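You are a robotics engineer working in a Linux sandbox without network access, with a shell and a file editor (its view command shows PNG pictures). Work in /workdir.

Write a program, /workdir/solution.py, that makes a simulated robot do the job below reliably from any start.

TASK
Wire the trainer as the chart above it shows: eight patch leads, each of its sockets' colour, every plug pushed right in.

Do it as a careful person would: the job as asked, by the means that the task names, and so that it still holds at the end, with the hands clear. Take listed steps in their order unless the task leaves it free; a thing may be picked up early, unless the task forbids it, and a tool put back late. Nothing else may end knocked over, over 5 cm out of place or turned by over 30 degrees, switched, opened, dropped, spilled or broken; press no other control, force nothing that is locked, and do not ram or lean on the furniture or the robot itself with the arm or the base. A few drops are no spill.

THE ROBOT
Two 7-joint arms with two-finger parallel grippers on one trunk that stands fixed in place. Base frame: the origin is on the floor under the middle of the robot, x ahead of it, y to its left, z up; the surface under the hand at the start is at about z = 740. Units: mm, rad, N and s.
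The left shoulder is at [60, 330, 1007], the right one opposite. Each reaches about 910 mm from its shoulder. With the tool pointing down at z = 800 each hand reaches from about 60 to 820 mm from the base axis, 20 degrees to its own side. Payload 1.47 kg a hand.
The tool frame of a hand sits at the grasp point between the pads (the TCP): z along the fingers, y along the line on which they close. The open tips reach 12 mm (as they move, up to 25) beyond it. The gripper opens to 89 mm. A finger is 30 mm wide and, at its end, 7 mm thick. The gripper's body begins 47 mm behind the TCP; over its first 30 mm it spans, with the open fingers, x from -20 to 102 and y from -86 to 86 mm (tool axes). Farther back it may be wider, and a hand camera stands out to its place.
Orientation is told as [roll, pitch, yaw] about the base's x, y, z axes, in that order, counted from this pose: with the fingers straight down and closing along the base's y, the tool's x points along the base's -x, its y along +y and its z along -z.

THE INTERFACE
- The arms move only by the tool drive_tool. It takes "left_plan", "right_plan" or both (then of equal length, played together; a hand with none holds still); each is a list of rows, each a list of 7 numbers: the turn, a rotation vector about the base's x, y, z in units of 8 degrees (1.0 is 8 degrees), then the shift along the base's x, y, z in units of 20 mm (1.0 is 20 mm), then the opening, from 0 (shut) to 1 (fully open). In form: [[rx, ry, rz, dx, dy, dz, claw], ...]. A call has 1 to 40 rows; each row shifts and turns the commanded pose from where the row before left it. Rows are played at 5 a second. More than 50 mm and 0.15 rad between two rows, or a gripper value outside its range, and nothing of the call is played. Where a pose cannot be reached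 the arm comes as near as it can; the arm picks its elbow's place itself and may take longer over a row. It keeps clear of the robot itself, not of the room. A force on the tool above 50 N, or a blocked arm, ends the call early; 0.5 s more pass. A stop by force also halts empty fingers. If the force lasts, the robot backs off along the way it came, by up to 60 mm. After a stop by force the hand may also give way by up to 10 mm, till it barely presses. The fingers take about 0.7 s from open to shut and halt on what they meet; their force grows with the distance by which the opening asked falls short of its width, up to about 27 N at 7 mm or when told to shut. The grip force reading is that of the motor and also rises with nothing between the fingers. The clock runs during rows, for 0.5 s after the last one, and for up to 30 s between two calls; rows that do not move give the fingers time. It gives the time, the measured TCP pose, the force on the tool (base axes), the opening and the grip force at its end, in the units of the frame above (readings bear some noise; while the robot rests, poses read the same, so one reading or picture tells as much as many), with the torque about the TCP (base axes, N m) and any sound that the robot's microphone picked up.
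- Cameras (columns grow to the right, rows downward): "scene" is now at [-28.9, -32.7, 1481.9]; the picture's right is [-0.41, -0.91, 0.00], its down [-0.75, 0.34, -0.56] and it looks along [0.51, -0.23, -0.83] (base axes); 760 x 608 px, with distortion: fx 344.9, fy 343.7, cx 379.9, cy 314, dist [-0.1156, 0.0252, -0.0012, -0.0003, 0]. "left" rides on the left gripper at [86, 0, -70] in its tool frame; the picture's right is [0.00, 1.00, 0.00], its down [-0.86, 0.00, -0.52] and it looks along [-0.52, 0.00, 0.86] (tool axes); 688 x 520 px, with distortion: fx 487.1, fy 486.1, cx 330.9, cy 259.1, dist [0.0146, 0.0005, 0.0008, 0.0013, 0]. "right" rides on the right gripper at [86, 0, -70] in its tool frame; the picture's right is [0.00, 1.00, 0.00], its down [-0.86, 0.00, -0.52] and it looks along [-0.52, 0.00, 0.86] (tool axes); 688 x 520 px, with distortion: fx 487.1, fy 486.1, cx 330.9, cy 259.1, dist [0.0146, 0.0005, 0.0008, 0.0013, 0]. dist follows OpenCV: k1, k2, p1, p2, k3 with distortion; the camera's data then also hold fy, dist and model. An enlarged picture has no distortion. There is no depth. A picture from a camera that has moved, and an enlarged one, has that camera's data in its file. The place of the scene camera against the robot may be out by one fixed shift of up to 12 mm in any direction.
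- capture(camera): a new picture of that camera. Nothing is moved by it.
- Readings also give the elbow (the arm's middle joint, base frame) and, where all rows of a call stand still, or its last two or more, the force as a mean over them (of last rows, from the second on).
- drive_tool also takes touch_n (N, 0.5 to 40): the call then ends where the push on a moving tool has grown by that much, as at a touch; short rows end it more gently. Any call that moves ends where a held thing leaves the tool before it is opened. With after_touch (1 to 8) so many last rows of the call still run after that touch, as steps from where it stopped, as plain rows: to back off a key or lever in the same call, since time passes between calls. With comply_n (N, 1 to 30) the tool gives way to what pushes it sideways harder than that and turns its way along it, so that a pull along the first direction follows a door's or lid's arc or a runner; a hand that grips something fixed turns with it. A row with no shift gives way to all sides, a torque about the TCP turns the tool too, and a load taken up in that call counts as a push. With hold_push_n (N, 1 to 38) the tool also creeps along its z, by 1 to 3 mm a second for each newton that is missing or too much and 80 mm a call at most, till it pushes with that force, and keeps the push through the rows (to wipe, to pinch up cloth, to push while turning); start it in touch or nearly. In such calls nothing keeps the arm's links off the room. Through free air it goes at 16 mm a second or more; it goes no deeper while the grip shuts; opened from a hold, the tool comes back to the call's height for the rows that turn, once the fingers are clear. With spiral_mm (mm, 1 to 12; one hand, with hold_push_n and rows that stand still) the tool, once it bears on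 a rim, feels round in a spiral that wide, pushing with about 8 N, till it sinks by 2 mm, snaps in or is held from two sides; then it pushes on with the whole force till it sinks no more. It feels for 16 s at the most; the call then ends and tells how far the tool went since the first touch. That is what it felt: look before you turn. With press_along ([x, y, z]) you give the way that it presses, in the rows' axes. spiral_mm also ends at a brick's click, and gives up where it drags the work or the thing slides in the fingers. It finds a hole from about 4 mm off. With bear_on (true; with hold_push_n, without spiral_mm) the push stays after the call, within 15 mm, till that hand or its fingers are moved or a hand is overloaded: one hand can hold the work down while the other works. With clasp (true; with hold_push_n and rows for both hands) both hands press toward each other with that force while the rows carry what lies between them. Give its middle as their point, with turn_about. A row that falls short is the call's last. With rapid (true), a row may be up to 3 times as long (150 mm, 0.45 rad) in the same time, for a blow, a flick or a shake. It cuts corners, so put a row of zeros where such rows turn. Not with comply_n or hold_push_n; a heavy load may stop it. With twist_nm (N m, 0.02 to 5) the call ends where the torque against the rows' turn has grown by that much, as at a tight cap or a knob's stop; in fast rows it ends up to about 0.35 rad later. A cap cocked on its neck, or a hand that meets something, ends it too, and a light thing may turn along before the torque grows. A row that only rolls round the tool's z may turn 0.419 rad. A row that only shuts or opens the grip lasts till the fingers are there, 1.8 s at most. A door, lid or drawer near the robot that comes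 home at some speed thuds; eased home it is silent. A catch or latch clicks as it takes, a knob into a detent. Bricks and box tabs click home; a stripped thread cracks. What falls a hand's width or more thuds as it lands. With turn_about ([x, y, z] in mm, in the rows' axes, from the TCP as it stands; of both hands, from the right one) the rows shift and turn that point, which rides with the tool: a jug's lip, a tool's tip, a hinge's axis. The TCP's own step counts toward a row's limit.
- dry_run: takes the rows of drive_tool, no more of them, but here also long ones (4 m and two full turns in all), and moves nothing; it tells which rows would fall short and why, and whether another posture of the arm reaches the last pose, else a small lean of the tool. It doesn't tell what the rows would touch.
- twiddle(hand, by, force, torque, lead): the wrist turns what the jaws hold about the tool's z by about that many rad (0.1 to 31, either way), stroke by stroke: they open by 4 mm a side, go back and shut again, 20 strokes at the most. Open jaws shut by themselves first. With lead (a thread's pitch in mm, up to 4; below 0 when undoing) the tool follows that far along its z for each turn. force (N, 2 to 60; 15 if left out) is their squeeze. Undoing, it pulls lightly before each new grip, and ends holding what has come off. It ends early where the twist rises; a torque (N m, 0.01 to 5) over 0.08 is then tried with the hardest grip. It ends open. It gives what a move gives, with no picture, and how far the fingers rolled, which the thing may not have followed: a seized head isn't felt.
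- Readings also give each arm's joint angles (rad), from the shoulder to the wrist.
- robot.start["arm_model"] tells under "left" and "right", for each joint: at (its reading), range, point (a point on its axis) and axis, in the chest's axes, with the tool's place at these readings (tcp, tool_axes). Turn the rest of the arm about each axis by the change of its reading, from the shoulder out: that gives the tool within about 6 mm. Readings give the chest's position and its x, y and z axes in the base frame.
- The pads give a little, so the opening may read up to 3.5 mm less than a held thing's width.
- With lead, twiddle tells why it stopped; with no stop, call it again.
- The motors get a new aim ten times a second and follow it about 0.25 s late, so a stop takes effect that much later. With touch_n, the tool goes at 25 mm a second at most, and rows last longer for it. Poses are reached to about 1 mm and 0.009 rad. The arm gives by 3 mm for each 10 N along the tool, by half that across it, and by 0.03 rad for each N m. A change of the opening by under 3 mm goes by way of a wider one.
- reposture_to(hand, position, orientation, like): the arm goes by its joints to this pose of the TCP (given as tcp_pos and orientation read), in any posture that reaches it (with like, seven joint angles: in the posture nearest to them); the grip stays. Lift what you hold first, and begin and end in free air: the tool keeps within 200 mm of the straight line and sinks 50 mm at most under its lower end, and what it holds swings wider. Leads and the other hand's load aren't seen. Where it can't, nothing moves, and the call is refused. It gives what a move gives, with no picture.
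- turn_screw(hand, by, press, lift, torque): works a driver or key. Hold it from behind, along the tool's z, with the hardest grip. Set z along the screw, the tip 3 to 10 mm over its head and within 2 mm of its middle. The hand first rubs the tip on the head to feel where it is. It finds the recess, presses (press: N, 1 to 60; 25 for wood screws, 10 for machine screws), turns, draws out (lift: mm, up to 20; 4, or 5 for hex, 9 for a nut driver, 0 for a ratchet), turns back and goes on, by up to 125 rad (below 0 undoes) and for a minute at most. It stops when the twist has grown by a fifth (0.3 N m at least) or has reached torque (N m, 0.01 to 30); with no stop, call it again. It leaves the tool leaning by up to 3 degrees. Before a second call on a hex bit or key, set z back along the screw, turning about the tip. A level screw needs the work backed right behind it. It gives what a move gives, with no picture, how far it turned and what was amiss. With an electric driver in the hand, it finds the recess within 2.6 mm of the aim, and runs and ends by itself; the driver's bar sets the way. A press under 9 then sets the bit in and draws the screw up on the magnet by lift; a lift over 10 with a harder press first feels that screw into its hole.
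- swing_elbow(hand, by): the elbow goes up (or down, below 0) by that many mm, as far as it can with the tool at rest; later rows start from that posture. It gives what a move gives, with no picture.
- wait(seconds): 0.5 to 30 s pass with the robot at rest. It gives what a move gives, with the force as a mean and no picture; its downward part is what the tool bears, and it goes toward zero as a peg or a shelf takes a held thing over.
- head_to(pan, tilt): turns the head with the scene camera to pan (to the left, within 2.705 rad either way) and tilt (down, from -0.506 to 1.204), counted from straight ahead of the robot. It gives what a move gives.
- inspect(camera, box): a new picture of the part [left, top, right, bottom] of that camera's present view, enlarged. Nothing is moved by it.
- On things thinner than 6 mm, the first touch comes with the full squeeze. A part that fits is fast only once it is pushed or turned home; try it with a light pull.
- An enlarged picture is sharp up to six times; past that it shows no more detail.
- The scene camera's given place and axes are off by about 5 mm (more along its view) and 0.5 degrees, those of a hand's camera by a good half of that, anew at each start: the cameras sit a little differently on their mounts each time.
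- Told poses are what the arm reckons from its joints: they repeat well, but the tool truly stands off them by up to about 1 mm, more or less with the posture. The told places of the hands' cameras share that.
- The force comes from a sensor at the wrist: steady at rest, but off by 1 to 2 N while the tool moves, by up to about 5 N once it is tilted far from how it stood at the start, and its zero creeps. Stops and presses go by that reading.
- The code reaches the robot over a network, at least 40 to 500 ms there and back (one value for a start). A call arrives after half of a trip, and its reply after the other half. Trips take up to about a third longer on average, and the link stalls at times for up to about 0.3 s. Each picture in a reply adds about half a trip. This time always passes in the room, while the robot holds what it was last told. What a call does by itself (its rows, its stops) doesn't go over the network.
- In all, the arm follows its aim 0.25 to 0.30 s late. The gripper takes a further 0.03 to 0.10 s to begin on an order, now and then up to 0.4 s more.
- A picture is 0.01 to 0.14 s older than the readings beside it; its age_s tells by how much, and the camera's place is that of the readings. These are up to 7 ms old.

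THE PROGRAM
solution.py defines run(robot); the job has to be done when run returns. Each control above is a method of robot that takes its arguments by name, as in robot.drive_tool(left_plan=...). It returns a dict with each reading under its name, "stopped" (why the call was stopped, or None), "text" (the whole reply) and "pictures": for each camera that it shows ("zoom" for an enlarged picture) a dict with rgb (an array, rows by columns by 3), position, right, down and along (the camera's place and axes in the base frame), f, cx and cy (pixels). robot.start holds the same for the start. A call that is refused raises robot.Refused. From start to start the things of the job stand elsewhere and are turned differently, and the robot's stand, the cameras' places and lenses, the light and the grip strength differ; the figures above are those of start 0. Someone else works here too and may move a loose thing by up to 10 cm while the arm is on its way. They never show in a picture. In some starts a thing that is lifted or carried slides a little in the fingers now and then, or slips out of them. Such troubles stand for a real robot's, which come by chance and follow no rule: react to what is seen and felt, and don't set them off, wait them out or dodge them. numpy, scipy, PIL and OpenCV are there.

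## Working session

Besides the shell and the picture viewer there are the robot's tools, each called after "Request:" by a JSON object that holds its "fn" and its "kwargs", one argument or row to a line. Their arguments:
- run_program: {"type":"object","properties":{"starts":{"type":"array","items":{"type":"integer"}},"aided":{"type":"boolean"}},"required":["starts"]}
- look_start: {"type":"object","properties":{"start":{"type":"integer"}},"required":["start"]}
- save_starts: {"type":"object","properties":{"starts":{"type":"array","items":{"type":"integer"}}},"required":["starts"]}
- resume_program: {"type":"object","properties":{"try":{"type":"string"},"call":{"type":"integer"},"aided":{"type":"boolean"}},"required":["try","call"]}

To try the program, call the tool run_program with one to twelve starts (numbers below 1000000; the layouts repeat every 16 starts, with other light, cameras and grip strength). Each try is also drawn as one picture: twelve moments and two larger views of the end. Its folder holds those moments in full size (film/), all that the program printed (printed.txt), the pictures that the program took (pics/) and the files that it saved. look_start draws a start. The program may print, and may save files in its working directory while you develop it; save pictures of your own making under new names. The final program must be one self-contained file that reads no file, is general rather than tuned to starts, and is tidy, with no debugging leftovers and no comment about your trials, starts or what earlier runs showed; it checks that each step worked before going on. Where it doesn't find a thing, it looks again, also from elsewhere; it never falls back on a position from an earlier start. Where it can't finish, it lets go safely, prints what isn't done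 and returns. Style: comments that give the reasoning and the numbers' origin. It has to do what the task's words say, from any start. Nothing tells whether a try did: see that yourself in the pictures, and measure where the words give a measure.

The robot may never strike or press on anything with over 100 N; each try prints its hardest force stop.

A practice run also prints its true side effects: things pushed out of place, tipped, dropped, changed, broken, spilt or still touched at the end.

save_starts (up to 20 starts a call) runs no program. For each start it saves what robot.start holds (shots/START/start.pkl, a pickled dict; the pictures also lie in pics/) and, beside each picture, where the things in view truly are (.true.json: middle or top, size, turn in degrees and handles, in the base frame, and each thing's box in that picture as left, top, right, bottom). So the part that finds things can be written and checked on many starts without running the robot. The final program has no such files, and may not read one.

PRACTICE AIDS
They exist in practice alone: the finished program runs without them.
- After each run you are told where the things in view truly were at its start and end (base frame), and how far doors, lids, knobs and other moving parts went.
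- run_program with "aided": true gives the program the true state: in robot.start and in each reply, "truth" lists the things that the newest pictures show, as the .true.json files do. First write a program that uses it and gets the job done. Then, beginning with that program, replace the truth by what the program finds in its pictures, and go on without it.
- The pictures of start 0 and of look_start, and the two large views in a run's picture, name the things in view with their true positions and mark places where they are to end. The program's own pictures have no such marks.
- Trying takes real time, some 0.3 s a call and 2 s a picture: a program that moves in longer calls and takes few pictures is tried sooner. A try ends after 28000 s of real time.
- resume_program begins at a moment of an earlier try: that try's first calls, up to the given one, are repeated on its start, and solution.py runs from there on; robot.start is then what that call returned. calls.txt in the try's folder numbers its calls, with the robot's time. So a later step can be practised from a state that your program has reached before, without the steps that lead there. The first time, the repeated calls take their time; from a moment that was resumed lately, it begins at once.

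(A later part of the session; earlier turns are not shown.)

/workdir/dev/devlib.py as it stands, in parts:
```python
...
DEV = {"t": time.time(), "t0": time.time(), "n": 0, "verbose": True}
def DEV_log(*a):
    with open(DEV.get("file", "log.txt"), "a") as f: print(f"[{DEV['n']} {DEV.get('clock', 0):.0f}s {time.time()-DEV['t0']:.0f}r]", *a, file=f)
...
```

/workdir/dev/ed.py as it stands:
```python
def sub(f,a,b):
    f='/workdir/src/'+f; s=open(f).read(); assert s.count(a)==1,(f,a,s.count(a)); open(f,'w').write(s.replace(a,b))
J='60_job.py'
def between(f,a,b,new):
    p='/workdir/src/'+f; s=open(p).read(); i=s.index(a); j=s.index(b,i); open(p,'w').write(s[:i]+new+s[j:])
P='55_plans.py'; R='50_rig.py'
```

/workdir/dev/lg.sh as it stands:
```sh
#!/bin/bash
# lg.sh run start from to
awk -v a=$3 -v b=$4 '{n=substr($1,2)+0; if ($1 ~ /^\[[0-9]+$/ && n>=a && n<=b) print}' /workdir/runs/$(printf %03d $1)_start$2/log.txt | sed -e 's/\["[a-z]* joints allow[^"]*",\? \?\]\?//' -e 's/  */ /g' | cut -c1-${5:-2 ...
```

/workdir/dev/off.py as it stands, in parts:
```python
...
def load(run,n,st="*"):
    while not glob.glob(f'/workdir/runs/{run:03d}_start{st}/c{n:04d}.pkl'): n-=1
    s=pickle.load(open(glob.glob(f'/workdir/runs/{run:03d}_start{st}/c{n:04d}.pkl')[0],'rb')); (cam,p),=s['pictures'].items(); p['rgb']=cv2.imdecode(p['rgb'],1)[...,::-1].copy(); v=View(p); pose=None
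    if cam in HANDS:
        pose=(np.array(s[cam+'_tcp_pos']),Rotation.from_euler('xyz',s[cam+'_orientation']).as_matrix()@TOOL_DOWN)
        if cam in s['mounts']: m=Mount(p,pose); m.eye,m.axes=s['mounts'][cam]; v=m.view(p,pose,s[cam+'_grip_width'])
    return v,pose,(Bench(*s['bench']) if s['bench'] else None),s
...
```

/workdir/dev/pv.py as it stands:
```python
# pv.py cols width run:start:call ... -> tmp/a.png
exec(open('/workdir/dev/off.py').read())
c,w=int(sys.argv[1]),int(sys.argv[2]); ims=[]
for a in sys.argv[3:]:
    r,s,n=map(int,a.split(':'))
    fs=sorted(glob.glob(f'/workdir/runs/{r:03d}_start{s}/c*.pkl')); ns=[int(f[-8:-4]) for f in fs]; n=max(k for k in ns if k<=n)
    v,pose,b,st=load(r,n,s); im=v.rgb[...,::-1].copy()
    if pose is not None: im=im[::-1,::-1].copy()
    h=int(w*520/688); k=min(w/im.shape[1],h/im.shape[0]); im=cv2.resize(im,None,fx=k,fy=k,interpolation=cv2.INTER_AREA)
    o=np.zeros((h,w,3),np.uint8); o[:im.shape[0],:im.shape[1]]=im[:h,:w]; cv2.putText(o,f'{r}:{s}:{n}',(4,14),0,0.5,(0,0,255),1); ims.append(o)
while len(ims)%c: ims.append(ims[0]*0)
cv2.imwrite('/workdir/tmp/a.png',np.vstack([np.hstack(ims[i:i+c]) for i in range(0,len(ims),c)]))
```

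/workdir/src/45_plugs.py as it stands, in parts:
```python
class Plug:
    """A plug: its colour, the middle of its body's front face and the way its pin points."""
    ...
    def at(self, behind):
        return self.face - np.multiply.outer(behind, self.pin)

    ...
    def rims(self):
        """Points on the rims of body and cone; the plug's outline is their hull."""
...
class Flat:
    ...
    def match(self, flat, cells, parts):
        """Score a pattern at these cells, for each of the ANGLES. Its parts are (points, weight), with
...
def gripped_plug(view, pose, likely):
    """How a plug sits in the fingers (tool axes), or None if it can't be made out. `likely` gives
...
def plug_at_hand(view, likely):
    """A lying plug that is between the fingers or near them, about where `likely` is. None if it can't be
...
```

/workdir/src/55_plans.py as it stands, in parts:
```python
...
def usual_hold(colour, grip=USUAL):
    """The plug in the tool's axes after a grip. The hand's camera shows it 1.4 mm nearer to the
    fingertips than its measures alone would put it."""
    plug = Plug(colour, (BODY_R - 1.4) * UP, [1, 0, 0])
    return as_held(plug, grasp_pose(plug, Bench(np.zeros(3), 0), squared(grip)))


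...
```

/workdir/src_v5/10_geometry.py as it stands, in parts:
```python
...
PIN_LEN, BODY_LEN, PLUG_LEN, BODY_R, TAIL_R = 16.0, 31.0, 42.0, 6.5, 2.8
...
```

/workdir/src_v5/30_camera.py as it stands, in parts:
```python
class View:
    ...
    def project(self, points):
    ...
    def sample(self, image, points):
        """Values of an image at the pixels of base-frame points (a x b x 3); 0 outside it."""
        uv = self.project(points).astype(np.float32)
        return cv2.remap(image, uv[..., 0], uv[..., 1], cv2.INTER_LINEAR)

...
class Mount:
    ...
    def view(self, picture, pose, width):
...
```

```bash
cd /workdir && python dev/pv.py 5 320 19:12:149 19:12:174 19:12:208 19:12:217 19:12:241 19:12:272 19:0:160 19:0:163 19:1:66 19:4:141 19:5:69 19:5:72 19:9:144 19:2:67 19:8:67 19:3:190 19:6:84 19:9:69 19:2:145 19:7:138; dev/lg.sh 19 0 163 171 230; dev/lg.sh 19 9 144 152 230; dev/lg.sh 19 4 208 216 230
```

```text
[163 345s 610r] at hand 2.8 2.0 12 score 0.74
[164 345s 611r] drive_tool right 1.7s 1.5r [ 307.7 -114.5 769.3] F [-0.1 -0.1 0. ] w 12.1 q [-1.24 0.97 1.33 2.74 -1. 0.53 2.2 ] 
[165 347s 613r] drive_tool right 1.2s 1.7r [ 307.2 -114.5 792.6] F [-0.3 -0.2 -0.4] w 12.1 q [-1.32 0.98 1.45 2.76 -0.93 0.6 2.19] 
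[166 348s 625r] drive_tool right 6.1s 12.1r [ 302.2 -194.7 869.7] F [ 3.1 2.1 -2. ] w 12.1 q [-1.85 1.21 1.85 2.83 -0.71 1.02 2.06] stopped in row 6 (right hand): TOUCH 
[167 354s 636r] drive_tool right 5.8s 10.9r [ 306.4 -114.2 792.9] F [-0.5 -0.2 -0.2] w 12.1 q [-1.32 0.96 1.45 2.76 -0.9 0.59 2.18] 
[168 360s 641r] drive_tool right 2.4s 5.7r [ 306.5 -114. 769.2] F [-0.6 -0.2 0.6] w 12.1 q [-1.23 0.94 1.33 2.75 -0.96 0.51 2.19] stopped in row 7 (right hand): TOUCH 
[169 363s 643r] drive_tool right 1.1s 1.6r [ 306.5 -114.1 769.2] F [-0.3 -0.5 -0.2] w 25.9 q [-1.23 0.94 1.33 2.75 -0.96 0.51 2.19] 
[170 364s 645r] drive_tool right 1.8s 2.4r [ 321.5 -151.6 853. ] F [-0.3 -0.3 0. ] w 25.9 q [-1.58 1.08 1.74 2.74 -0.73 0.87 2.07] 
[170 366s 645r] SETBACK the right hand was stopped: stopped in row 6 (right hand): the force on the tool changed by as much as was asked; the commanded pose now lies on the row's line, as far along as the tool got
[171 366s 647r] shot
[171 366s 647r] === lead 7 12 12
[144 310s 537r] at hand 0.8 -0.4 -12 score 0.69
[145 310s 540r] drive_tool right 1.8s 2.8r [419.6 93.9 770.3] F [-0.2 -0.5 1. ] w 12.0 q [-0.06 0.77 0.83 2. -0.04 0.52 1.68] 
[146 312s 542r] drive_tool right 1.3s 2.1r [419.4 93.6 793.6] F [ 0. -0.3 0.6] w 12.0 q [-0.08 0.72 0.87 2.01 -0.01 0.56 1.69] 
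[147 313s 556r] drive_tool right 7.8s 13.7r [409.9 -28.2 893.3] F [ 1.7 1.9 -1.6] w 12.0 q [-0.77 0.36 1.33 2.23 0.26 0.85 1.4 ] stopped in row 8 (right hand): TOUCH 
[148 321s 570r] drive_tool right 7.4s 13.9r [419.9 93.4 795.4] F [-0.1 -0.5 0.9] w 12.0 q [-0.09 0.72 0.88 2.01 -0.01 0.56 1.69] 
[149 328s 576r] drive_tool right 2.5s 6.3r [419.9 92.8 770.3] F [ 0.1 -0.6 1.5] w 12.0 q [-0.06 0.76 0.83 2.01 -0.03 0.51 1.68] stopped in row 7 (right hand): TOUCH 
[150 330s 578r] drive_tool right 1.2s 2.3r [419.8 92.8 770.3] F [ 0. -0.4 0.8] w 26.0 q [-0.06 0.76 0.83 2.01 -0.03 0.51 1.68] 
[151 332s 582r] drive_tool right 2.1s 3.4r [439.8 58.3 854. ] F [ 0. -0.5 0.7] w 26.0 q [-0.24 0.58 0.96 2.01 0.08 0.72 1.61] 
[151 334s 582r] SETBACK the right hand was stopped: stopped in row 8 (right hand): the force on the tool changed by as much as was asked; the commanded pose now lies on the row's line, as far along as the tool got
[152 334s 583r] shot
[152 334s 583r] === lead 7 12 12
[208 369s 651r] at hand 3.3 0.0 -0 score 0.90
[209 369s 653r] drive_tool left 1.7s 2.4r [369.5 242.2 769.4] F [ 0.8 -0.1 0.9] w 12.0 q [ 1.2 0.38 -0.81 2.34 0.09 1.02 -0.47] 
[210 371s 655r] drive_tool left 1.1s 1.8r [369.2 242.4 793.4] F [1. 0. 0.2] w 12.0 q [ 1.23 0.3 -0.84 2.34 0.03 1.08 -0.43] 
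[211 372s 665r] drive_tool left 5.5s 10.0r [361. 165.5 860.9] F [ 2.6 2.5 -1.1] w 12.0 q [ 1.31 0.21 -0.78 2.17 0.03 1.34 -0.26] stopped in row 6 (left hand): TOUCH 
[212 377s 675r] drive_tool left 5.0s 9.8r [369.7 240.5 794.4] F [ 1. -0.2 0.4] w 12.0 q [ 1.18 0.28 -0.79 2.34 0. 1.08 -0.41] 
[213 382s 681r] drive_tool left 2.4s 5.9r [369.1 240.2 769.4] F [1. 0.2 1.2] w 12.0 q [ 1.18 0.37 -0.77 2.35 0.07 1.02 -0.45] stopped in row 7 (left hand): TOUCH 
[214 385s 682r] drive_tool left 1.0s 1.6r [369.1 240.2 769.4] F [1.2 0.2 0.4] w 26.0 q [ 1.18 0.37 -0.77 2.35 0.07 1.02 -0.45] 
[215 386s 685r] drive_tool left 1.7s 2.3r [398.7 212.7 853.9] F [1.1 0.2 0.5] w 26.0 q [ 1.2 0.26 -0.8 2.15 -0.01 1.29 -0.39] 
[215 387s 685r] SETBACK the left hand was stopped: stopped in row 6 (left hand): the force on the tool changed by as much as was asked; the commanded pose now lies on the row's line, as far along as the tool got
[216 387s 686r] shot
[216 387s 686r] === lead 7 12 12
```

View /workdir/tmp/a.png

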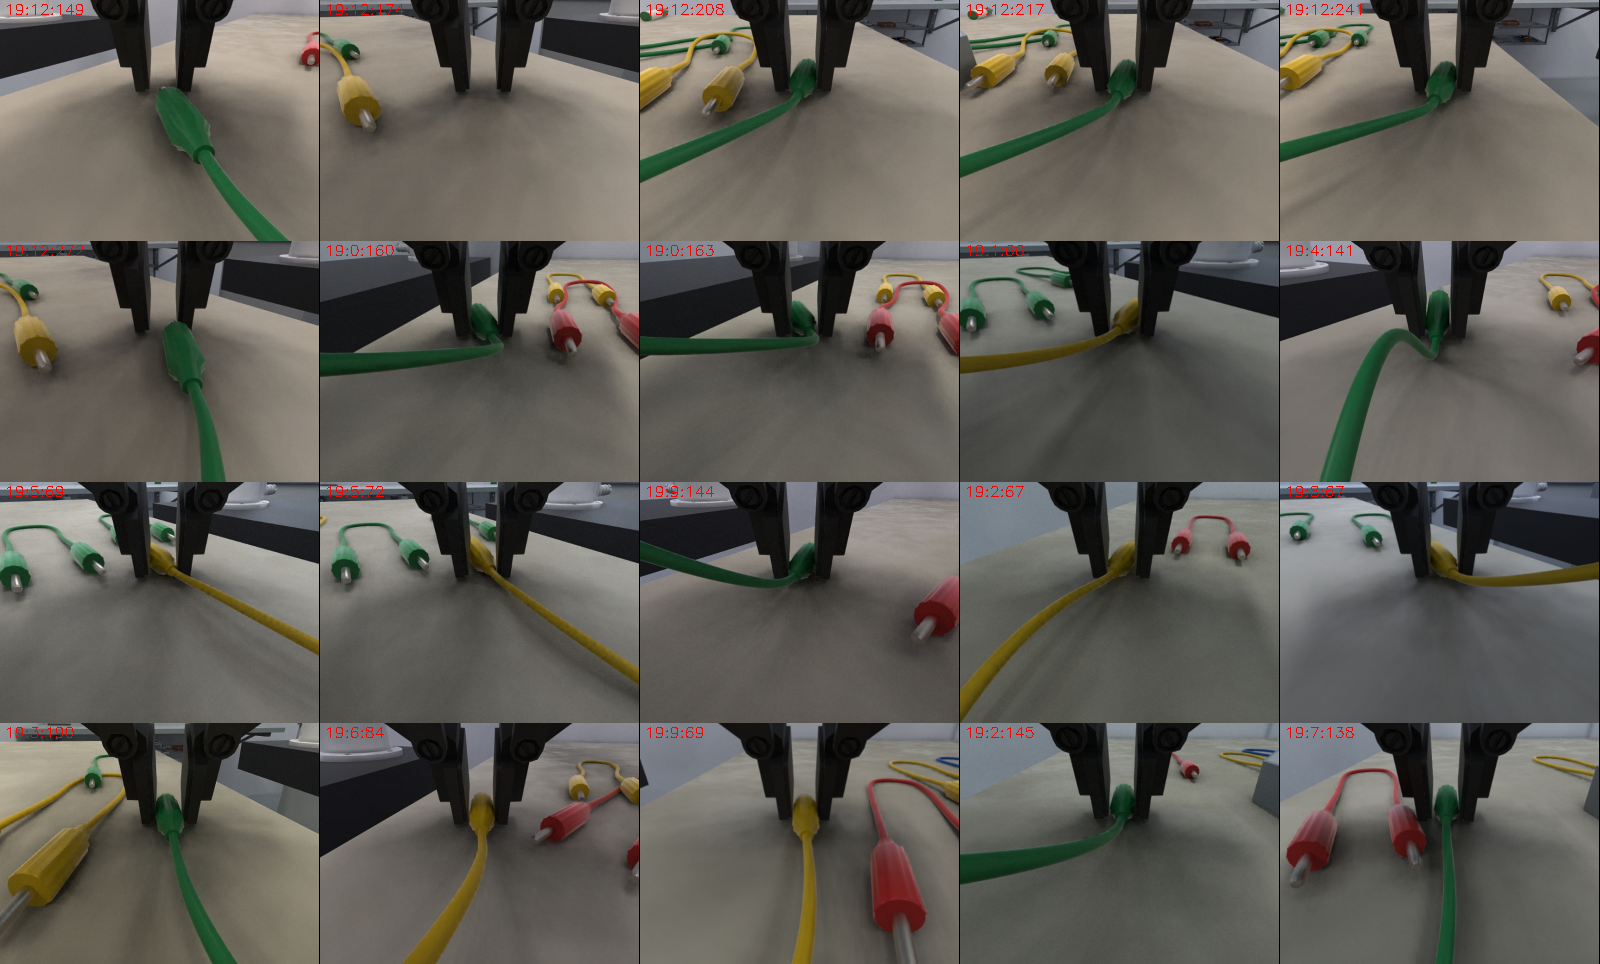

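```bash
cd /workdir && grep -E "survey|shot|close look" runs/019_start12/log.txt | sed -E 's/^\[([0-9]+) [0-9]+s [0-9]+r\]/\1/' | cut -c1-60 | tail -22 | tr '\n' ';'; ls runs/019_start12/c0*.pkl | tail -32 | sed 's/.*c0//; s/.pkl//' | tr '\n' ' '
```

```text
132 survey [-110.   69.] r(-83,228) 0.90 c0/0 r(-120,228) 0.;136 survey [-110. -111.] y(-113,-169) 0.96 c0/0 y(-75,-167) ;139 close look [([-4.8, 5.1], np.float64(0.69))];154 shot;159 survey [-154.  100.] r(-121,227) 0.82 c0/0 r(-83,227) 0.;162 close look [];164 close look [([-3.2, 3.0], np.float64(0.76))];179 shot;183 survey [-144. -142.] y(-113,-169) 0.88 c0/0 y(-75,-167) ;187 survey [-144. -142.] y(-113,-169) 0.94 c0/0 y(-75,-166) ;191 survey [-110.   69.] r(-120,227) 0.91 c0/0 r(-82,227) 0.;195 survey [-110. -111.] y(-113,-169) 0.96 c0/0 y(-74,-167) ;197 close look [([-1.0, -0.1], np.float64(0.84))];221 shot;225 survey [-120. -156.] y(-113,-169) 0.86 c0/0 y(-75,-167) ;227 close look [([0.2, -0.2], np.float64(0.84))];251 shot;255 survey [-150. -146.] y(-113,-169) 0.89 c0/0 y(-75,-167) ;259 survey [-150. -146.] y(-113,-169) 0.96 c0/0 y(-74,-166) ;261 close look [([-0.4, -0.5], np.float64(0.8))];277 shot;281 shot;154 158 162 164 174 179 182 186 190 194 197 201 208 211 214 217 221 224 227 231 238 241 244 247 251 254 258 261 265 272 277 281 
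```

```bash
cd /workdir && python dev/pv.py 3 530 19:12:123 19:12:139 19:12:158 19:12:182 19:12:194 19:12:224 19:12:254 19:12:261 19:12:281
```

```text
(no output)
```

View /workdir/tmp/a.png

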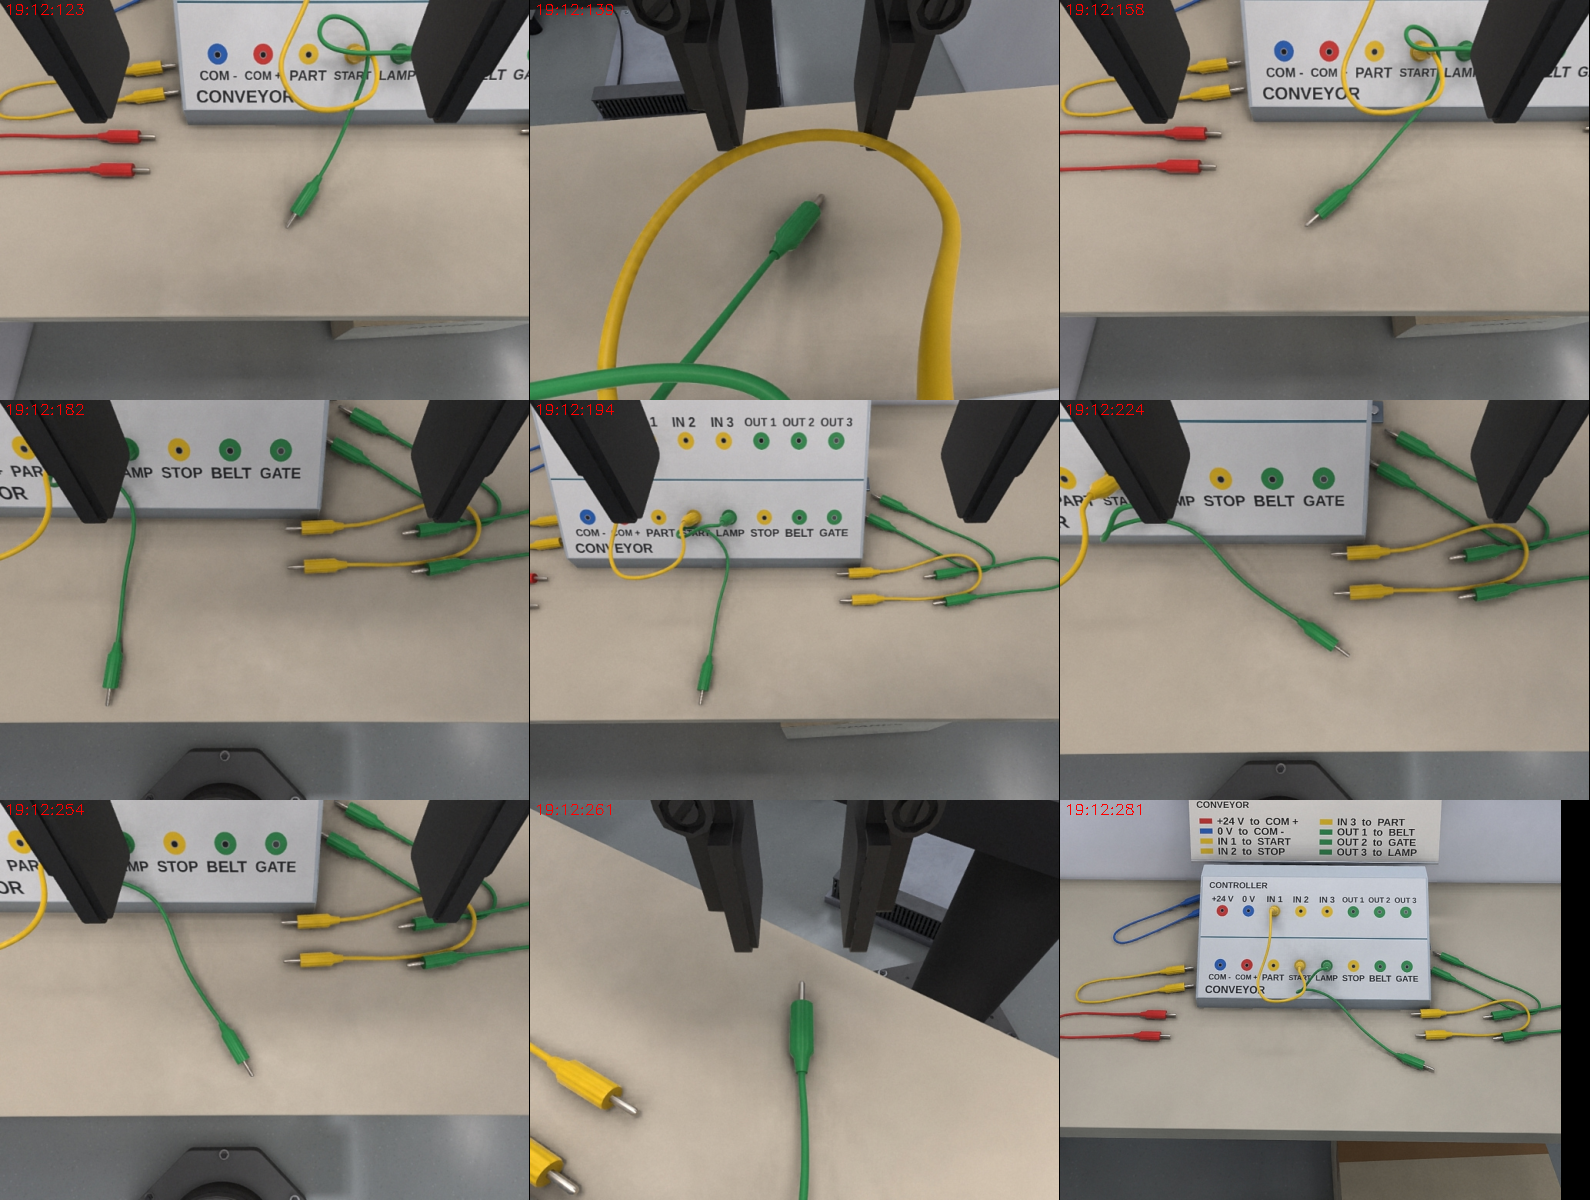

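```bash
cd /workdir && cat > tmp/t15.py <<'E'
import sys,re,glob,numpy as np
rows=[]
for run in map(int,sys.argv[1:]):
  for d in sorted(glob.glob(f'/workdir/runs/{run:03d}_start*')):
    st=int(d.split('start')[1]); laid={}; cur=None
    for l in open(d+'/log.txt'):
        m=re.match(r'\[(\d+) \d+s \d+r\] (.*)',l)
        if not m: continue
        n,t=m[1],re.sub(r"np\.\w+\(([-\d.]+)\)",r"\1",m[2]); f=lambda:[float(x) for x in re.findall(r'-?\d+\.\d*',t)]
        if t.startswith('==='): cur=int(t.split()[3]); second=not t.endswith('None')
        if t.startswith('lay '):
            v=f(); laid[cur]=dict(run=run,st=st,sock=cur,face=v[4:6],pin=v[7:9],head=v[10:12],hand=None,got=None,how=None,sb=0)
        if t.startswith('take') and cur in laid and not second: laid[cur]['hand']=t.split()[1]
        if t.startswith('free plug ') and 'doubts' not in t:
            s=int(t.split()[2])
            if s in laid and laid[s]['got'] is None: v=f(); laid[s]['got']=v[:2]; laid[s]['gpin']=v[3:5]; laid[s]['n']=n
        if cur in laid and second:
            if laid[cur]['how'] is None and t.split()[0] in('take','berth','move','pull'): laid[cur]['how']=t.split()[0]
            if t.startswith('SETBACK'): laid[cur]['sb']+=1
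    rows+=[r for r in laid.values() if r['got']]
G={}
for r in rows:
    tw=np.sign(r['pin'][1]); side=1 if r['hand']=='left' else -1; y0=(3.5-r['sock']%8)*42
    r['short']=(r['got'][1]-r['face'][1])*tw; r['dx']=r['got'][0]-r['face'][0]
    r['lean']=np.degrees(np.arctan2(-r['gpin'][0],r['gpin'][1]*tw))-np.degrees(np.arctan2(-r['pin'][0],r['pin'][1]*tw))
    hd=abs(round(np.degrees(np.arctan2(r['head'][1],r['head'][0]))/45)*45)
    G.setdefault(('same' if tw==side else 'opp',hd),[]).append(r)
for k,v in sorted(G.items()):
    q=lambda n:np.percentile([r[n] for r in v],[10,50,90]).round().tolist()
    print(k,len(v),'along',q('short'),'dx',q('dx'),'lean',q('lean'),'as-lies',sum(r['how']=='take' for r in v),'setbacks',sum(r['sb']>0 for r in v),sum(r['sb'] for r in v))
E
python tmp/t15.py 18; echo; python tmp/t15.py 16 17 18 19
```

```text
('opp', 45) 3 along [-16.0, 1.0, 2.0] dx [-4.0, -2.0, -1.0] lean [6.0, 9.0, 10.0] as-lies 0 setbacks 1 1
('opp', 90) 12 along [-41.0, -7.0, 8.0] dx [-6.0, 7.0, 16.0] lean [-10.0, 5.0, 14.0] as-lies 1 setbacks 8 20
('same', 0) 4 along [-69.0, -47.0, -14.0] dx [-10.0, -0.0, 10.0] lean [-11.0, 6.0, 29.0] as-lies 1 setbacks 0 0
('same', 45) 36 along [-37.0, 2.0, 38.0] dx [-22.0, -1.0, 15.0] lean [-12.0, 7.0, 15.0] as-lies 26 setbacks 4 15
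('same', 90) 41 along [-33.0, -13.0, 29.0] dx [-6.0, 14.0, 48.0] lean [-12.0, 5.0, 34.0] as-lies 23 setbacks 10 51

('opp', 45) 7 along [-28.0, 1.0, 5.0] dx [-3.0, -1.0, 6.0] lean [5.0, 7.0, 11.0] as-lies 2 setbacks 4 5
('opp', 90) 41 along [-36.0, -5.0, 6.0] dx [-6.0, 10.0, 30.0] lean [-22.0, 4.0, 52.0] as-lies 14 setbacks 24 91
('same', 0) 14 along [-82.0, -25.0, -6.0] dx [-16.0, -8.0, 8.0] lean [-13.0, 1.0, 19.0] as-lies 6 setbacks 4 28
('same', 45) 91 along [-35.0, -6.0, 33.0] dx [-26.0, -1.0, 14.0] lean [-13.0, 6.0, 14.0] as-lies 58 setbacks 14 66
('same', 90) 111 along [-37.0, -9.0, 33.0] dx [-6.0, 15.0, 55.0] lean [-13.0, 3.0, 30.0] as-lies 55 setbacks 36 135
```

```bash
cd /workdir && for s in 0 1 2 3 4 5 6 7 8 9 12 14; do python - $s <<'E'
import re,sys
s=sys.argv[1]; L=open(f'/workdir/runs/019_start{s}/log.txt').read().splitlines(); out=[]
for i,l in enumerate(L):
    if 'cage' in l: cage=l.split()[-1]
    if 'change grip' in l:
        m=re.search(r'(\d+\.\d)s .* w ([\d.]+)',L[i+1].split('] ',1)[1]); ws=[]
        for x in L[i+2:i+24]:
            w=re.search(r' w ([\d.]+)',x)
            if w and (not ws or ws[-1]!=w[1]): ws.append(w[1])
            if 'at hand' in x: ws.append('y'+x.split()[7])
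            if 'swivel' in x or 'SETBACK' in x: break
        out.append(f"cage{cage} {m[1]}s w{m[2]}: "+' '.join(ws))
print(s,' | '.join(out))
E
done; grep -n "def plan_lead" -A36 src/60_job.py | tail -18
```

```text
0 cage15.0 1.4s w15.1: 14.8 y12 14.8 y12 12.1 25.9 | cage15.0 1.2s w14.8: 14.8 y4 14.8 y12 14.8 y12 12.1
1 cage15.0 1.3s w15.2: 15.2 y-12 12.3 | cage13.4 1.4s w14.1: 14.1 y0 14.1 y0 12.1
2 cage15.0 1.6s w14.8: 14.8 y-12 12.0 | cage13.4 1.5s w13.6: 13.6 y-0 12.0
3 cage13.4 1.4s w14.7: 14.3 y12 13.2 | cage14.0 1.3s w14.1: 13.6 y6 14.1 13.6 y6 14.1 13.6 y6 12.1
4 cage15.0 1.0s w14.8: 14.8 y-11 14.8 y-6 12.0 | cage13.4 1.4s w13.6: 13.6 y0 12.0 | cage13.4 1.4s w14.0: 13.6 y10 12.4 12.0
5 cage15.0 1.3s w14.7: 14.7 y10 14.7 y12 2.7 26.0 | cage13.4 1.4s w13.2: 13.2 y-6 12.4
6 cage13.4 1.3s w13.5: 14.0 y-0 14.0 y-6 13.5 14.0 y-12 12.0 | cage14.0 1.4s w14.0: 14.0 y-12 12.0
7 cage13.4 1.6s w13.7: 13.7 y0 12.0 | cage14.0 1.6s w14.1: 14.1 y-0 12.0
8 cage15.0 1.1s w14.7: 14.7 y11 12.1 | cage13.4 1.5s w13.2: 13.2 y6 12.1
9 cage13.4 1.7s w13.1: 13.1 y0 18.1 18.4 y0 12.0 | cage14.0 1.6s w14.1: 14.1 y-12 12.0 26.0
12 cage13.4 1.3s w13.7: 13.3 y-12 12.3 | cage14.0 1.4s w14.0: 14.0 y-0 0.0 26.0 | cage14.0 1.4s w13.7: 13.7 y-0 0.0 26.0 | cage14.0 1.3s w14.0: 14.0 y-6 14.0 y-6 14.0 y-6 14.0 y-6 14.0 | cage14.0 1.4s w14.8: 14.0 y-8 14.0 y-6 14.0 y-6 14.0 y-6 14.0 | cage14.0 1.4s w14.0: 14.0 y1 4.0 26.0
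14 cage13.4 1.5s w13.3: 13.3 y0 13.3 y-0 12.2 | cage14.0 1.5s w13.7: 13.7 y-5 12.2
661-                break
662-            # If it can't be taken from there by the usual grip, it will cost a change of grip.
663-            cost += min(6, *(self.plan_carrying(free, second, way.socket).cost + (second.hand != way.hand)
664-                             for second in seconds)) / 3
665-            # The plug is headed halfway between the wall and the way it will point in the socket, if it
666-            # can be: from there the hand swivels to the socket without putting a curl in the cord.
667-            for heading in HEADINGS:
668-                pin = bench.way(turn(UP, -np.sign(way.azimuth) * heading)[:, 0])
669-                lay = laying_poses(bench, free, pin) + [hanging_pose(bench, way.ready(free), pin, READY)]
670-                whole = self.rig.link(self.rig.extend(plan, lay), way.plan, free.at(PLUG_LEN))
671-                if whole.cost < 9 and (best is None or cost + whole.cost / 2 < best.cost):
672-                    best = Laying(cost + whole.cost / 2, whole, lift, round_corner + lay[:1], lay[1:], free)
673-                if whole.cost < 2:
674-                    break
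675-        return best
676-
677-    def loose_plugs(self, lead):
678-        """The plugs of a lead's colour that belong to no plugged lead, in one part of the bench after
```

```bash
cd /workdir && python - <<'E'
import re
for run,s,n0 in ((19,1,66),(19,3,66),(19,4,141),(18,36,413),(18,38,282),(18,35,398),(18,35,584),(18,36,277),(18,33,556),(18,36,606),(18,43,318),(18,33,732)):
    L=open(f'/workdir/runs/{run:03d}_start{s}/log.txt').read().splitlines(); on=False; first=None; pr=[]
    for l in L:
        m=re.match(r'\[(\d+) ',l)
        if not m or int(m[1])<=n0: continue
        if 'rings' in l and first is None: first=m[1]
        if '] probe' in l: pr.append(re.search(r'probe (\(.*?\))',l)[1].replace(' ','')+'%.0f'%float(re.search(r'to \[ *([-\d.]+)',l)[1]))
        if first and ('SETBACK' in l or '===' in l): break
    print(f'{run}:{s}:{first}',' '.join(pr))
E
```

```text
19:1:73 (0,0)-4 (1.8,0)-4 (-1.8,0)-4 (0,1.8)-4 (0,-1.8)-3 (0,0)-4 (2.2,2.2)-3 (-2.2,-2.2)-2 (2.2,-2.2)-2
19:3:72 (0,0)1 (1.8,0)1 (-1.8,0)1 (0,1.8)1 (0,-1.8)1 (0,0)1 (2.2,2.2)1 (-2.2,-2.2)7
19:4:147 (0,0)1 (1.8,0)1 (-1.8,0)1 (0,1.8)1 (0,-1.8)1 (0,0)1 (2.2,2.2)1 (-2.2,-2.2)1 (2.2,-2.2)1 (-2.2,2.2)1
18:36:428 (0,0)1 (1.8,0)1 (-1.8,0)1 (0,1.8)2 (0,-1.8)2 (0,0)1 (2.2,2.2)1 (-2.2,-2.2)2 (2.2,-2.2)2 (-2.2,2.2)2
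18:38:302 (0,0)-1 (1.8,0)-0 (-1.8,0)-0 (0,1.8)0 (0,-1.8)1 (0,0)1 (2.2,2.2)1 (-2.2,-2.2)1 (2.2,-2.2)1 (-2.2,2.2)2
18:35:418 (0,0)-2 (1.8,0)-2 (-1.8,0)-1 (0,1.8)-1 (0,-1.8)-2 (0,0)-1 (2.2,2.2)-1 (-2.2,-2.2)0 (2.2,-2.2)-1 (-2.2,2.2)-1
18:35:596 (0,0)-0 (1.8,0)-0 (-1.8,0)-0 (0,1.8)-0 (0,-1.8)-0 (0,0)-1 (2.2,2.2)-1 (-2.2,-2.2)-0 (2.2,-2.2)-1 (-2.2,2.2)-1
18:36:286 (0,0)-1 (1.8,0)-1 (-1.8,0)-1 (0,1.8)-1 (0,-1.8)-1 (0,0)-1 (2.2,2.2)6
18:33:565 (0,0)-4 (1.8,0)-4 (-1.8,0)-3 (0,1.8)5 (0,-1.8)3 (0,0)5
18:36:621 (0,0)-5 (1.8,0)-5 (-1.8,0)-5 (0,1.8)-5 (0,-1.8)-5 (0,0)-5 (2.2,2.2)-5 (-2.2,-2.2)-1
18:43:331 (0,0)9
18:33:745 (0,0)8
```

```bash
cd /workdir && cat dev/pv.py; cat > tmp/t16.py <<'E'
exec(open('/workdir/dev/off.py').read())
DEV['file']='/dev/null'
ims=[]
for run,s,n in ((19,1,73),(19,3,72),(19,4,147),(18,36,428),(18,38,302),(18,35,418),(18,35,596),(18,36,286),(18,33,565),(18,36,621),(18,43,331),(18,33,745),(19,2,73),(19,8,73),(19,12,74)):
    r=load(run,n,s); v,pose=r[0],r[1] if len(r)>1 else None
    print(type(r),len(r)); break
E
python tmp/t16.py; sed -n 1,40p dev/off.py
```

```text
# pv.py cols width run:start:call ... -> tmp/a.png
exec(open('/workdir/dev/off.py').read())
c,w=int(sys.argv[1]),int(sys.argv[2]); ims=[]
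for a in sys.argv[3:]:
    r,s,n=map(int,a.split(':'))
    fs=sorted(glob.glob(f'/workdir/runs/{r:03d}_start{s}/c*.pkl')); ns=[int(f[-8:-4]) for f in fs]; n=max(k for k in ns if k<=n)
    v,pose,b,st=load(r,n,s); im=v.rgb[...,::-1].copy()
    if pose is not None: im=im[::-1,::-1].copy()
    h=int(w*520/688); k=min(w/im.shape[1],h/im.shape[0]); im=cv2.resize(im,None,fx=k,fy=k,interpolation=cv2.INTER_AREA)
    o=np.zeros((h,w,3),np.uint8); o[:im.shape[0],:im.shape[1]]=im[:h,:w]; cv2.putText(o,f'{r}:{s}:{n}',(4,14),0,0.5,(0,0,255),1); ims.append(o)
while len(ims)%c: ims.append(ims[0]*0)
cv2.imwrite('/workdir/tmp/a.png',np.vstack([np.hstack(ims[i:i+c]) for i in range(0,len(ims),c)]))
<class 'tuple'> 4
import glob,sys,os
for _f in sorted(glob.glob('/workdir/src/*.py')): exec(compile(open(_f).read(),_f,'exec'))
exec(open('/workdir/dev/devlib.py').read())
def load(run,n,st="*"):
    while not glob.glob(f'/workdir/runs/{run:03d}_start{st}/c{n:04d}.pkl'): n-=1
    s=pickle.load(open(glob.glob(f'/workdir/runs/{run:03d}_start{st}/c{n:04d}.pkl')[0],'rb')); (cam,p),=s['pictures'].items(); p['rgb']=cv2.imdecode(p['rgb'],1)[...,::-1].copy(); v=View(p); pose=None
    if cam in HANDS:
        pose=(np.array(s[cam+'_tcp_pos']),Rotation.from_euler('xyz',s[cam+'_orientation']).as_matrix()@TOOL_DOWN)
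        if cam in s['mounts']: m=Mount(p,pose); m.eye,m.axes=s['mounts'][cam]; v=m.view(p,pose,s[cam+'_grip_width'])
    return v,pose,(Bench(*s['bench']) if s['bench'] else None),s
def start(s): return pickle.load(open(f'/workdir/shots/{s}/start.pkl','rb'))
DEV['file']='/dev/stdout'

cols=[{'r':'red','b':'blue','y':'yellow','g':'green'}[k] for k in 'rbyyygggbryygygg']
def draw(v,plugs,mask=None,k=1):
    im=v.rgb[...,::-1].copy()
    if mask is not None: im[mask>0]=im[mask>0]//2
    im=cv2.resize(im,None,fx=k,fy=k,interpolation=cv2.INTER_CUBIC)
    P=lambda p:((v.project(p)+0.5)*k-0.5)
    for p in plugs:
        cv2.polylines(im,[(cv2.convexHull(P(p.rims()).astype(np.float32))*16).astype(np.int32)],True,(255,0,255),1,cv2.LINE_AA,4)
        a,b=P(p.at(np.array([0,-16.]))).astype(int); cv2.line(im,tuple(a),tuple(b),(255,255,0),1); cv2.putText(im,'%.2f'%p.outline,tuple(b),0,0.4,(0,0,0),1)
    return im
```

```bash
cd /workdir && cat > tmp/t16.py <<'E'
exec(open('/workdir/dev/off.py').read())
DEV['file']='/dev/null'
ims=[]
for run,s,n,c in ((19,1,73,'yellow'),(19,3,72,'yellow'),(19,4,147,'green'),(18,36,428,'yellow'),(18,38,302,'green'),(18,35,418,'yellow'),(18,35,596,'yellow'),(18,36,286,'green'),(18,33,565,'yellow'),(18,36,621,'yellow'),(18,43,331,'green'),(18,33,745,'blue'),(19,2,73,'yellow'),(19,8,73,'yellow'),(19,12,74,'yellow')):
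    v,pose,b,st=load(run,n,s); h=usual_hold(c); p=Plug(c,pose[0]+pose[1]@h.face,pose[1]@h.pin)
    k=3; im=cv2.resize(v.rgb[...,::-1].copy(),None,fx=k,fy=k,interpolation=cv2.INTER_CUBIC); P=lambda q:((v.project(q)+0.5)*k-0.5)
    for q in P(p.rims()): cv2.circle(im,tuple(q.astype(int)),1,(255,0,255),-1)
    cv2.circle(im,tuple(P(p.at(np.array([-16.])))[0].astype(int)),3,(255,255,0),-1)
    cx,cy=P(p.at(np.array([20.])))[0].astype(int); im=im[cy-170:cy+170,cx-160:cx+160][::-1,::-1].copy(); cv2.putText(im,f'{run}:{s}:{n}',(4,14),0,0.5,(0,0,255),1); ims.append(im)
cv2.imwrite('tmp/a.png',np.vstack([np.hstack(ims[i:i+5]) for i in range(0,15,5)]))
E
python tmp/t16.py
```

```text
(no output)
```

View /workdir/tmp/a.png

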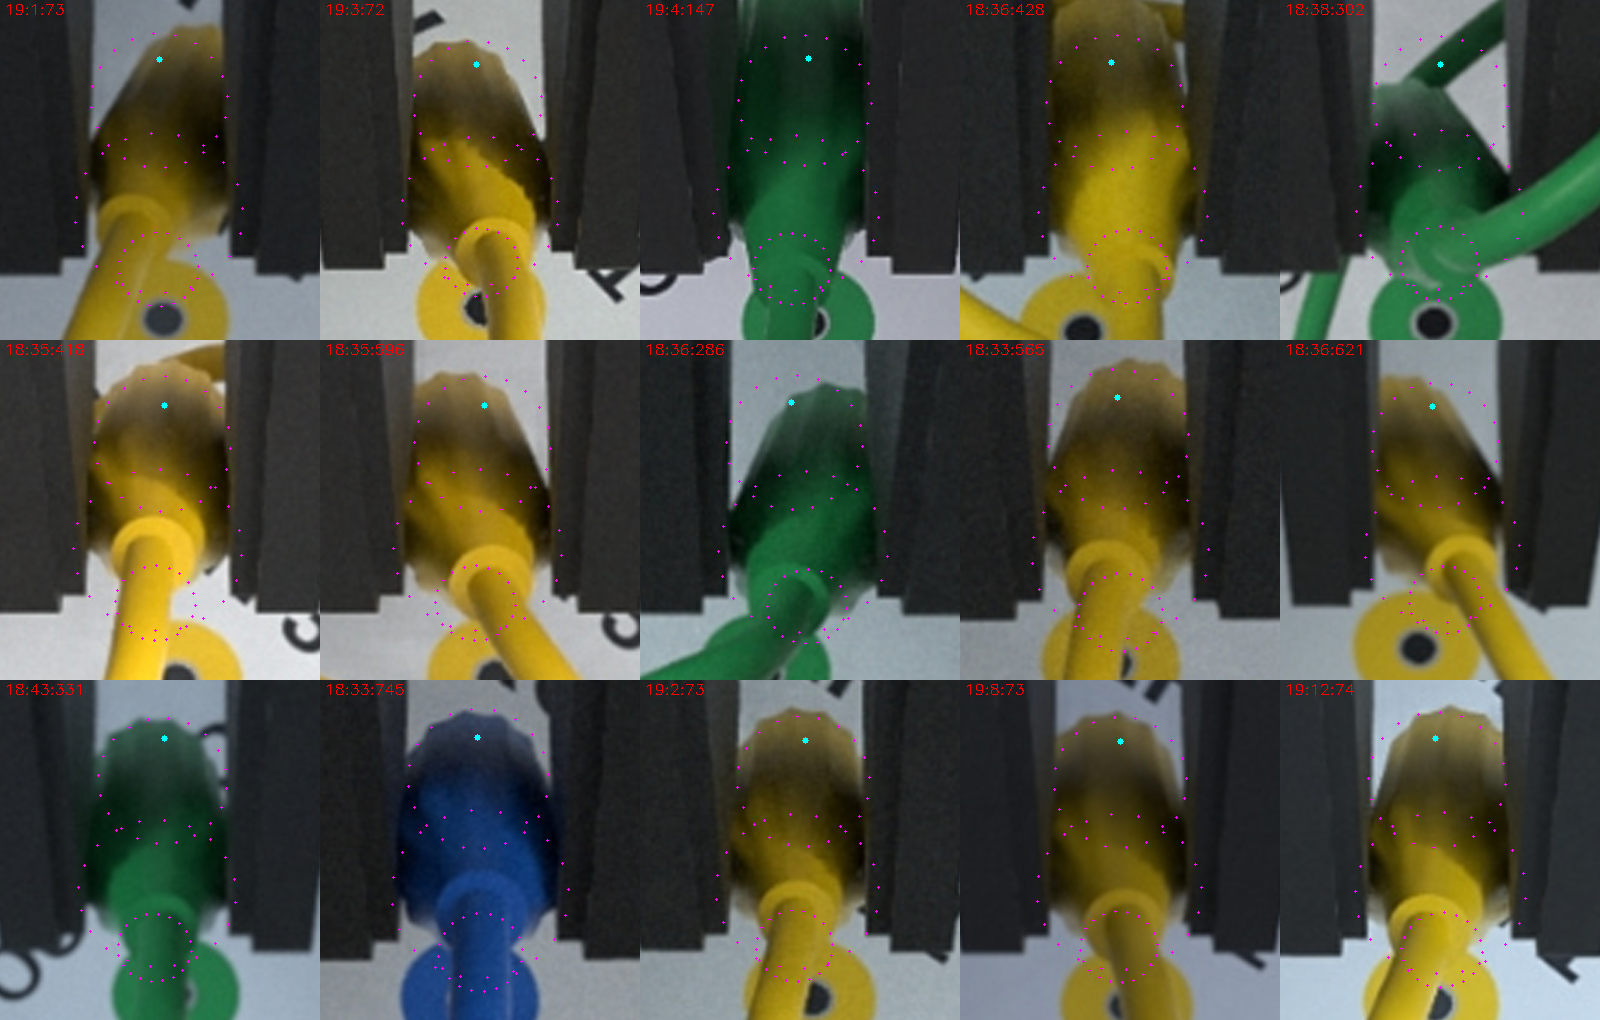

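```bash
cd /workdir && cat > tmp/ed21.py <<'E'
exec(open('/workdir/dev/ed.py').read())
V='45_plugs.py'
between(V,'    back, side = np.cross(likely.pin, [0, 1, 0])','def plug_at_hand(','''    back, side = np.cross(likely.pin, [0, 1, 0]), np.array([0, 1.0, 0])
    image = cv2.GaussianBlur(view.rgb.astype(np.float32), (0, 0), 0.8)
    shifts, asides, t = np.arange(-10, 10, 0.1), np.arange(-6, 6.1, 0.25), np.linspace(-0.9, 0.9, 15)[:, None]

    def arcs(behind, radius, asides):
        points = (likely.at(behind) + radius * (np.cos(t) * back + np.sin(t) * side)
                  + shifts[:, None, None, None] * back + asides[:, None, None] * side)
        return view.sample(image, pose[0] + points.reshape(len(shifts), -1, 3) @ pose[1].T).reshape(points.shape)

    def step(values, reach):
        return np.roll(values, -reach, 0) - np.roll(values, reach, 0)

    rims = np.percentile(np.linalg.norm(step(arcs(0, BODY_R, asides), 4), axis=3), 35, axis=2)[5:-5]
    # The plug is seldom more than 3 mm off its usual place; an edge further off is more often a shadow.
    rims *= np.exp(-(asides / 8) ** 2)
    rim = rims.max(1)
    likelier = rim * np.exp(-(shifts[5:-5] / 5) ** 2)
    peaks = np.flatnonzero((rim == ndimage.maximum_filter1d(rim, 15)) & (likelier > max(18, 0.3 * likelier.max())))
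    if not len(peaks):
        return None
    front, aside = shifts[5 + peaks[0]], asides[rims[peaks[0]].argmax()]
    # Now and then the pads hold it askew, turned about their hold 27 mm behind its face.
    aside *= abs(aside) > 1.1
    tail_aside = aside * (1 - PLUG_LEN / 27)
    light = np.log(arcs(PLUG_LEN, TAIL_R, tail_aside + asides[np.abs(asides) < 1.6]).max(3) + 10).mean(2)
    # Taking off the broad change leaves the sharp one, without the shading of the cone.
    end = (step(light, 9) / 3 - step(light, 3))[10:-10].max(1)
    end *= np.exp(-((shifts[10:-10] + 0.5 * front) / 7) ** 2)
    rear = shifts[10 + end.argmax()] if end.max() > 0.02 else 0.0
    DEV["grip"] = front, asides[rims[peaks[0]].argmax()], rear, rim[peaks[0]]  # DEV
    DEV_log("gripped", "front %.1f (%.0f) rear %.1f (%.3f) aside %.1f" % (front, rim[peaks[0]], rear, end.max(), aside))  # DEV
    face = likely.face + front * back + aside * side
    return Plug(likely.colour, face, face - likely.at(PLUG_LEN) - rear * back - tail_aside * side)


''')
E
python tmp/ed21.py; cat > tmp/t17.py <<'E'
exec(open('/workdir/dev/off.py').read())
import re
DEV['file']='/dev/null'; rows=[]
for run in (18,19):
  for d in sorted(glob.glob(f'/workdir/runs/{run:03d}_start*')):
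    s=int(d.split('start')[1]); cur=None
    for l in open(d+'/log.txt'):
        m=re.match(r'\[(\d+) \d+s \d+r\] (.*)',l)
        if not m: continue
        n,t=int(m[1]),m[2]
        if t.startswith(('===','SETBACK')): cur=None
        if t.startswith('take'): colour=t.split()[2]
        if t.startswith('gripped') and cur is None: old=float(t.split()[2]),float(t.split()[5]); oldn=n
        if t.startswith('rings') and cur is None:
            v,pose,b,st=load(run,n,s); DEV['grip']=None; gripped_plug(v,pose,usual_hold(colour))
            cur=dict(id=f'{run}:{s}:{n}',g=DEV['grip'],old=old if oldn==n else None,p=[]); rows.append(cur)
        if t.startswith('probe') and cur: cur['p'].append((re.search(r'probe (\(.*?\))',t)[1].replace(' ',''),float(re.search(r'to \[ *([-\d.]+)',t)[1])))
good=[r for r in rows if len(r['p'])==1 and r['g']]
print(len(rows),len(good),np.unique([r['g'][1] for r in good],return_counts=True))
for r in rows:
    if len(r['p'])!=1 or not r['g'] or abs(r['g'][1])>1.1 or not r['old'] or abs(r['g'][0]-r['old'][0])>0.3: print(r['id'],r['g'] and np.round(r['g'],1),r['old'],len(r['p']),r['p'][-1:])
E
python tmp/t17.py
```

```text
250 238 (array([-1.5 , -1.25, -1.  , -0.75, -0.5 , -0.25,  0.  ,  0.25,  0.5 ,  0.75,  1.5 ]), array([ 3,  3,  2, 13, 23, 44, 62, 55, 26,  6,  1]))
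18:33:565 [ 0.6 -1.8  2.3 53.5] (0.8, 2.3) 6 [('(0,0)', 5.2)]
18:33:621 [ 0.5 -1.5  2.2 55.1] (0.5, 2.2) 2 [('(1.8,0)', 5.1)]
18:35:223 [ -0.7  -1.5   0.1 100. ] (-0.7, 0.1) 1 [('(0,0)', 8.21)]
18:35:418 [-0.5  1.   3.5 32. ] (-0.3, 3.5) 10 [('(-2.2,2.2)', -0.77)]
18:35:596 [ 0.2  2.8  1.4 59.4] (-1.6, 1.4) 10 [('(-2.2,2.2)', -0.91)]
18:36:37 [ -0.   -0.2   1.7 100.2] (-0.0, 1.7) 2 [('(1.8,0)', 7.58)]
18:36:286 [-0.9 -3.8  0.4 55.2] None 7 [('(2.2,2.2)', 6.0)]
18:36:396 [-3.2 -1.5  1.2 54.2] (-3.2, 1.2) 1 [('(0,0)', 9.97)]
18:36:428 None None 10 [('(-2.2,2.2)', 1.54)]
18:36:621 [ 0.4  3.5  2.5 34.4] None 8 [('(-2.2,-2.2)', -0.99)]
18:36:869 [-2.2 -0.5  1.9 22.6] (0.6, 1.9) 1 [('(0,0)', 7.62)]
18:38:302 [-4.1  3.   1.7 39.5] None 10 [('(-2.2,2.2)', 2.35)]
18:40:432 [-0.   0.2  1.4 65.8] (-1.7, 1.4) 1 [('(0,0)', 7.67)]
18:43:160 [ 0.1 -1.2  1.9 61.1] (0.1, 1.9) 1 [('(0,0)', 8.32)]
18:44:223 [-0.6 -0.5  1.3 24.4] (-0.3, 1.3) 1 [('(0,0)', 8.21)]
18:44:1028 [ 0.3  1.5  1.8 80.8] (0.3, 1.9) 1 [('(0,0)', 7.26)]
18:47:156 [ 0.5 -1.2  2.  91.3] (0.5, 2.0) 1 [('(0,0)', 7.47)]
19:1:73 [ 0.7 -3.8  2.8 36. ] None 9 [('(2.2,-2.2)', -1.9)]
19:12:74 [ 0.2 -1.5  1.3 87. ] (0.2, 1.3) 1 [('(0,0)', 6.8)]
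19:3:72 [-0.2  2.   0.8 81.6] (-0.1, 0.8) 8 [('(-2.2,-2.2)', 7.48)]
19:4:147 None None 10 [('(-2.2,2.2)', 0.91)]
19:5:162 [-0.  -1.2  1.5 88.7] (-0.0, 1.6) 1 [('(0,0)', 8.74)]
```

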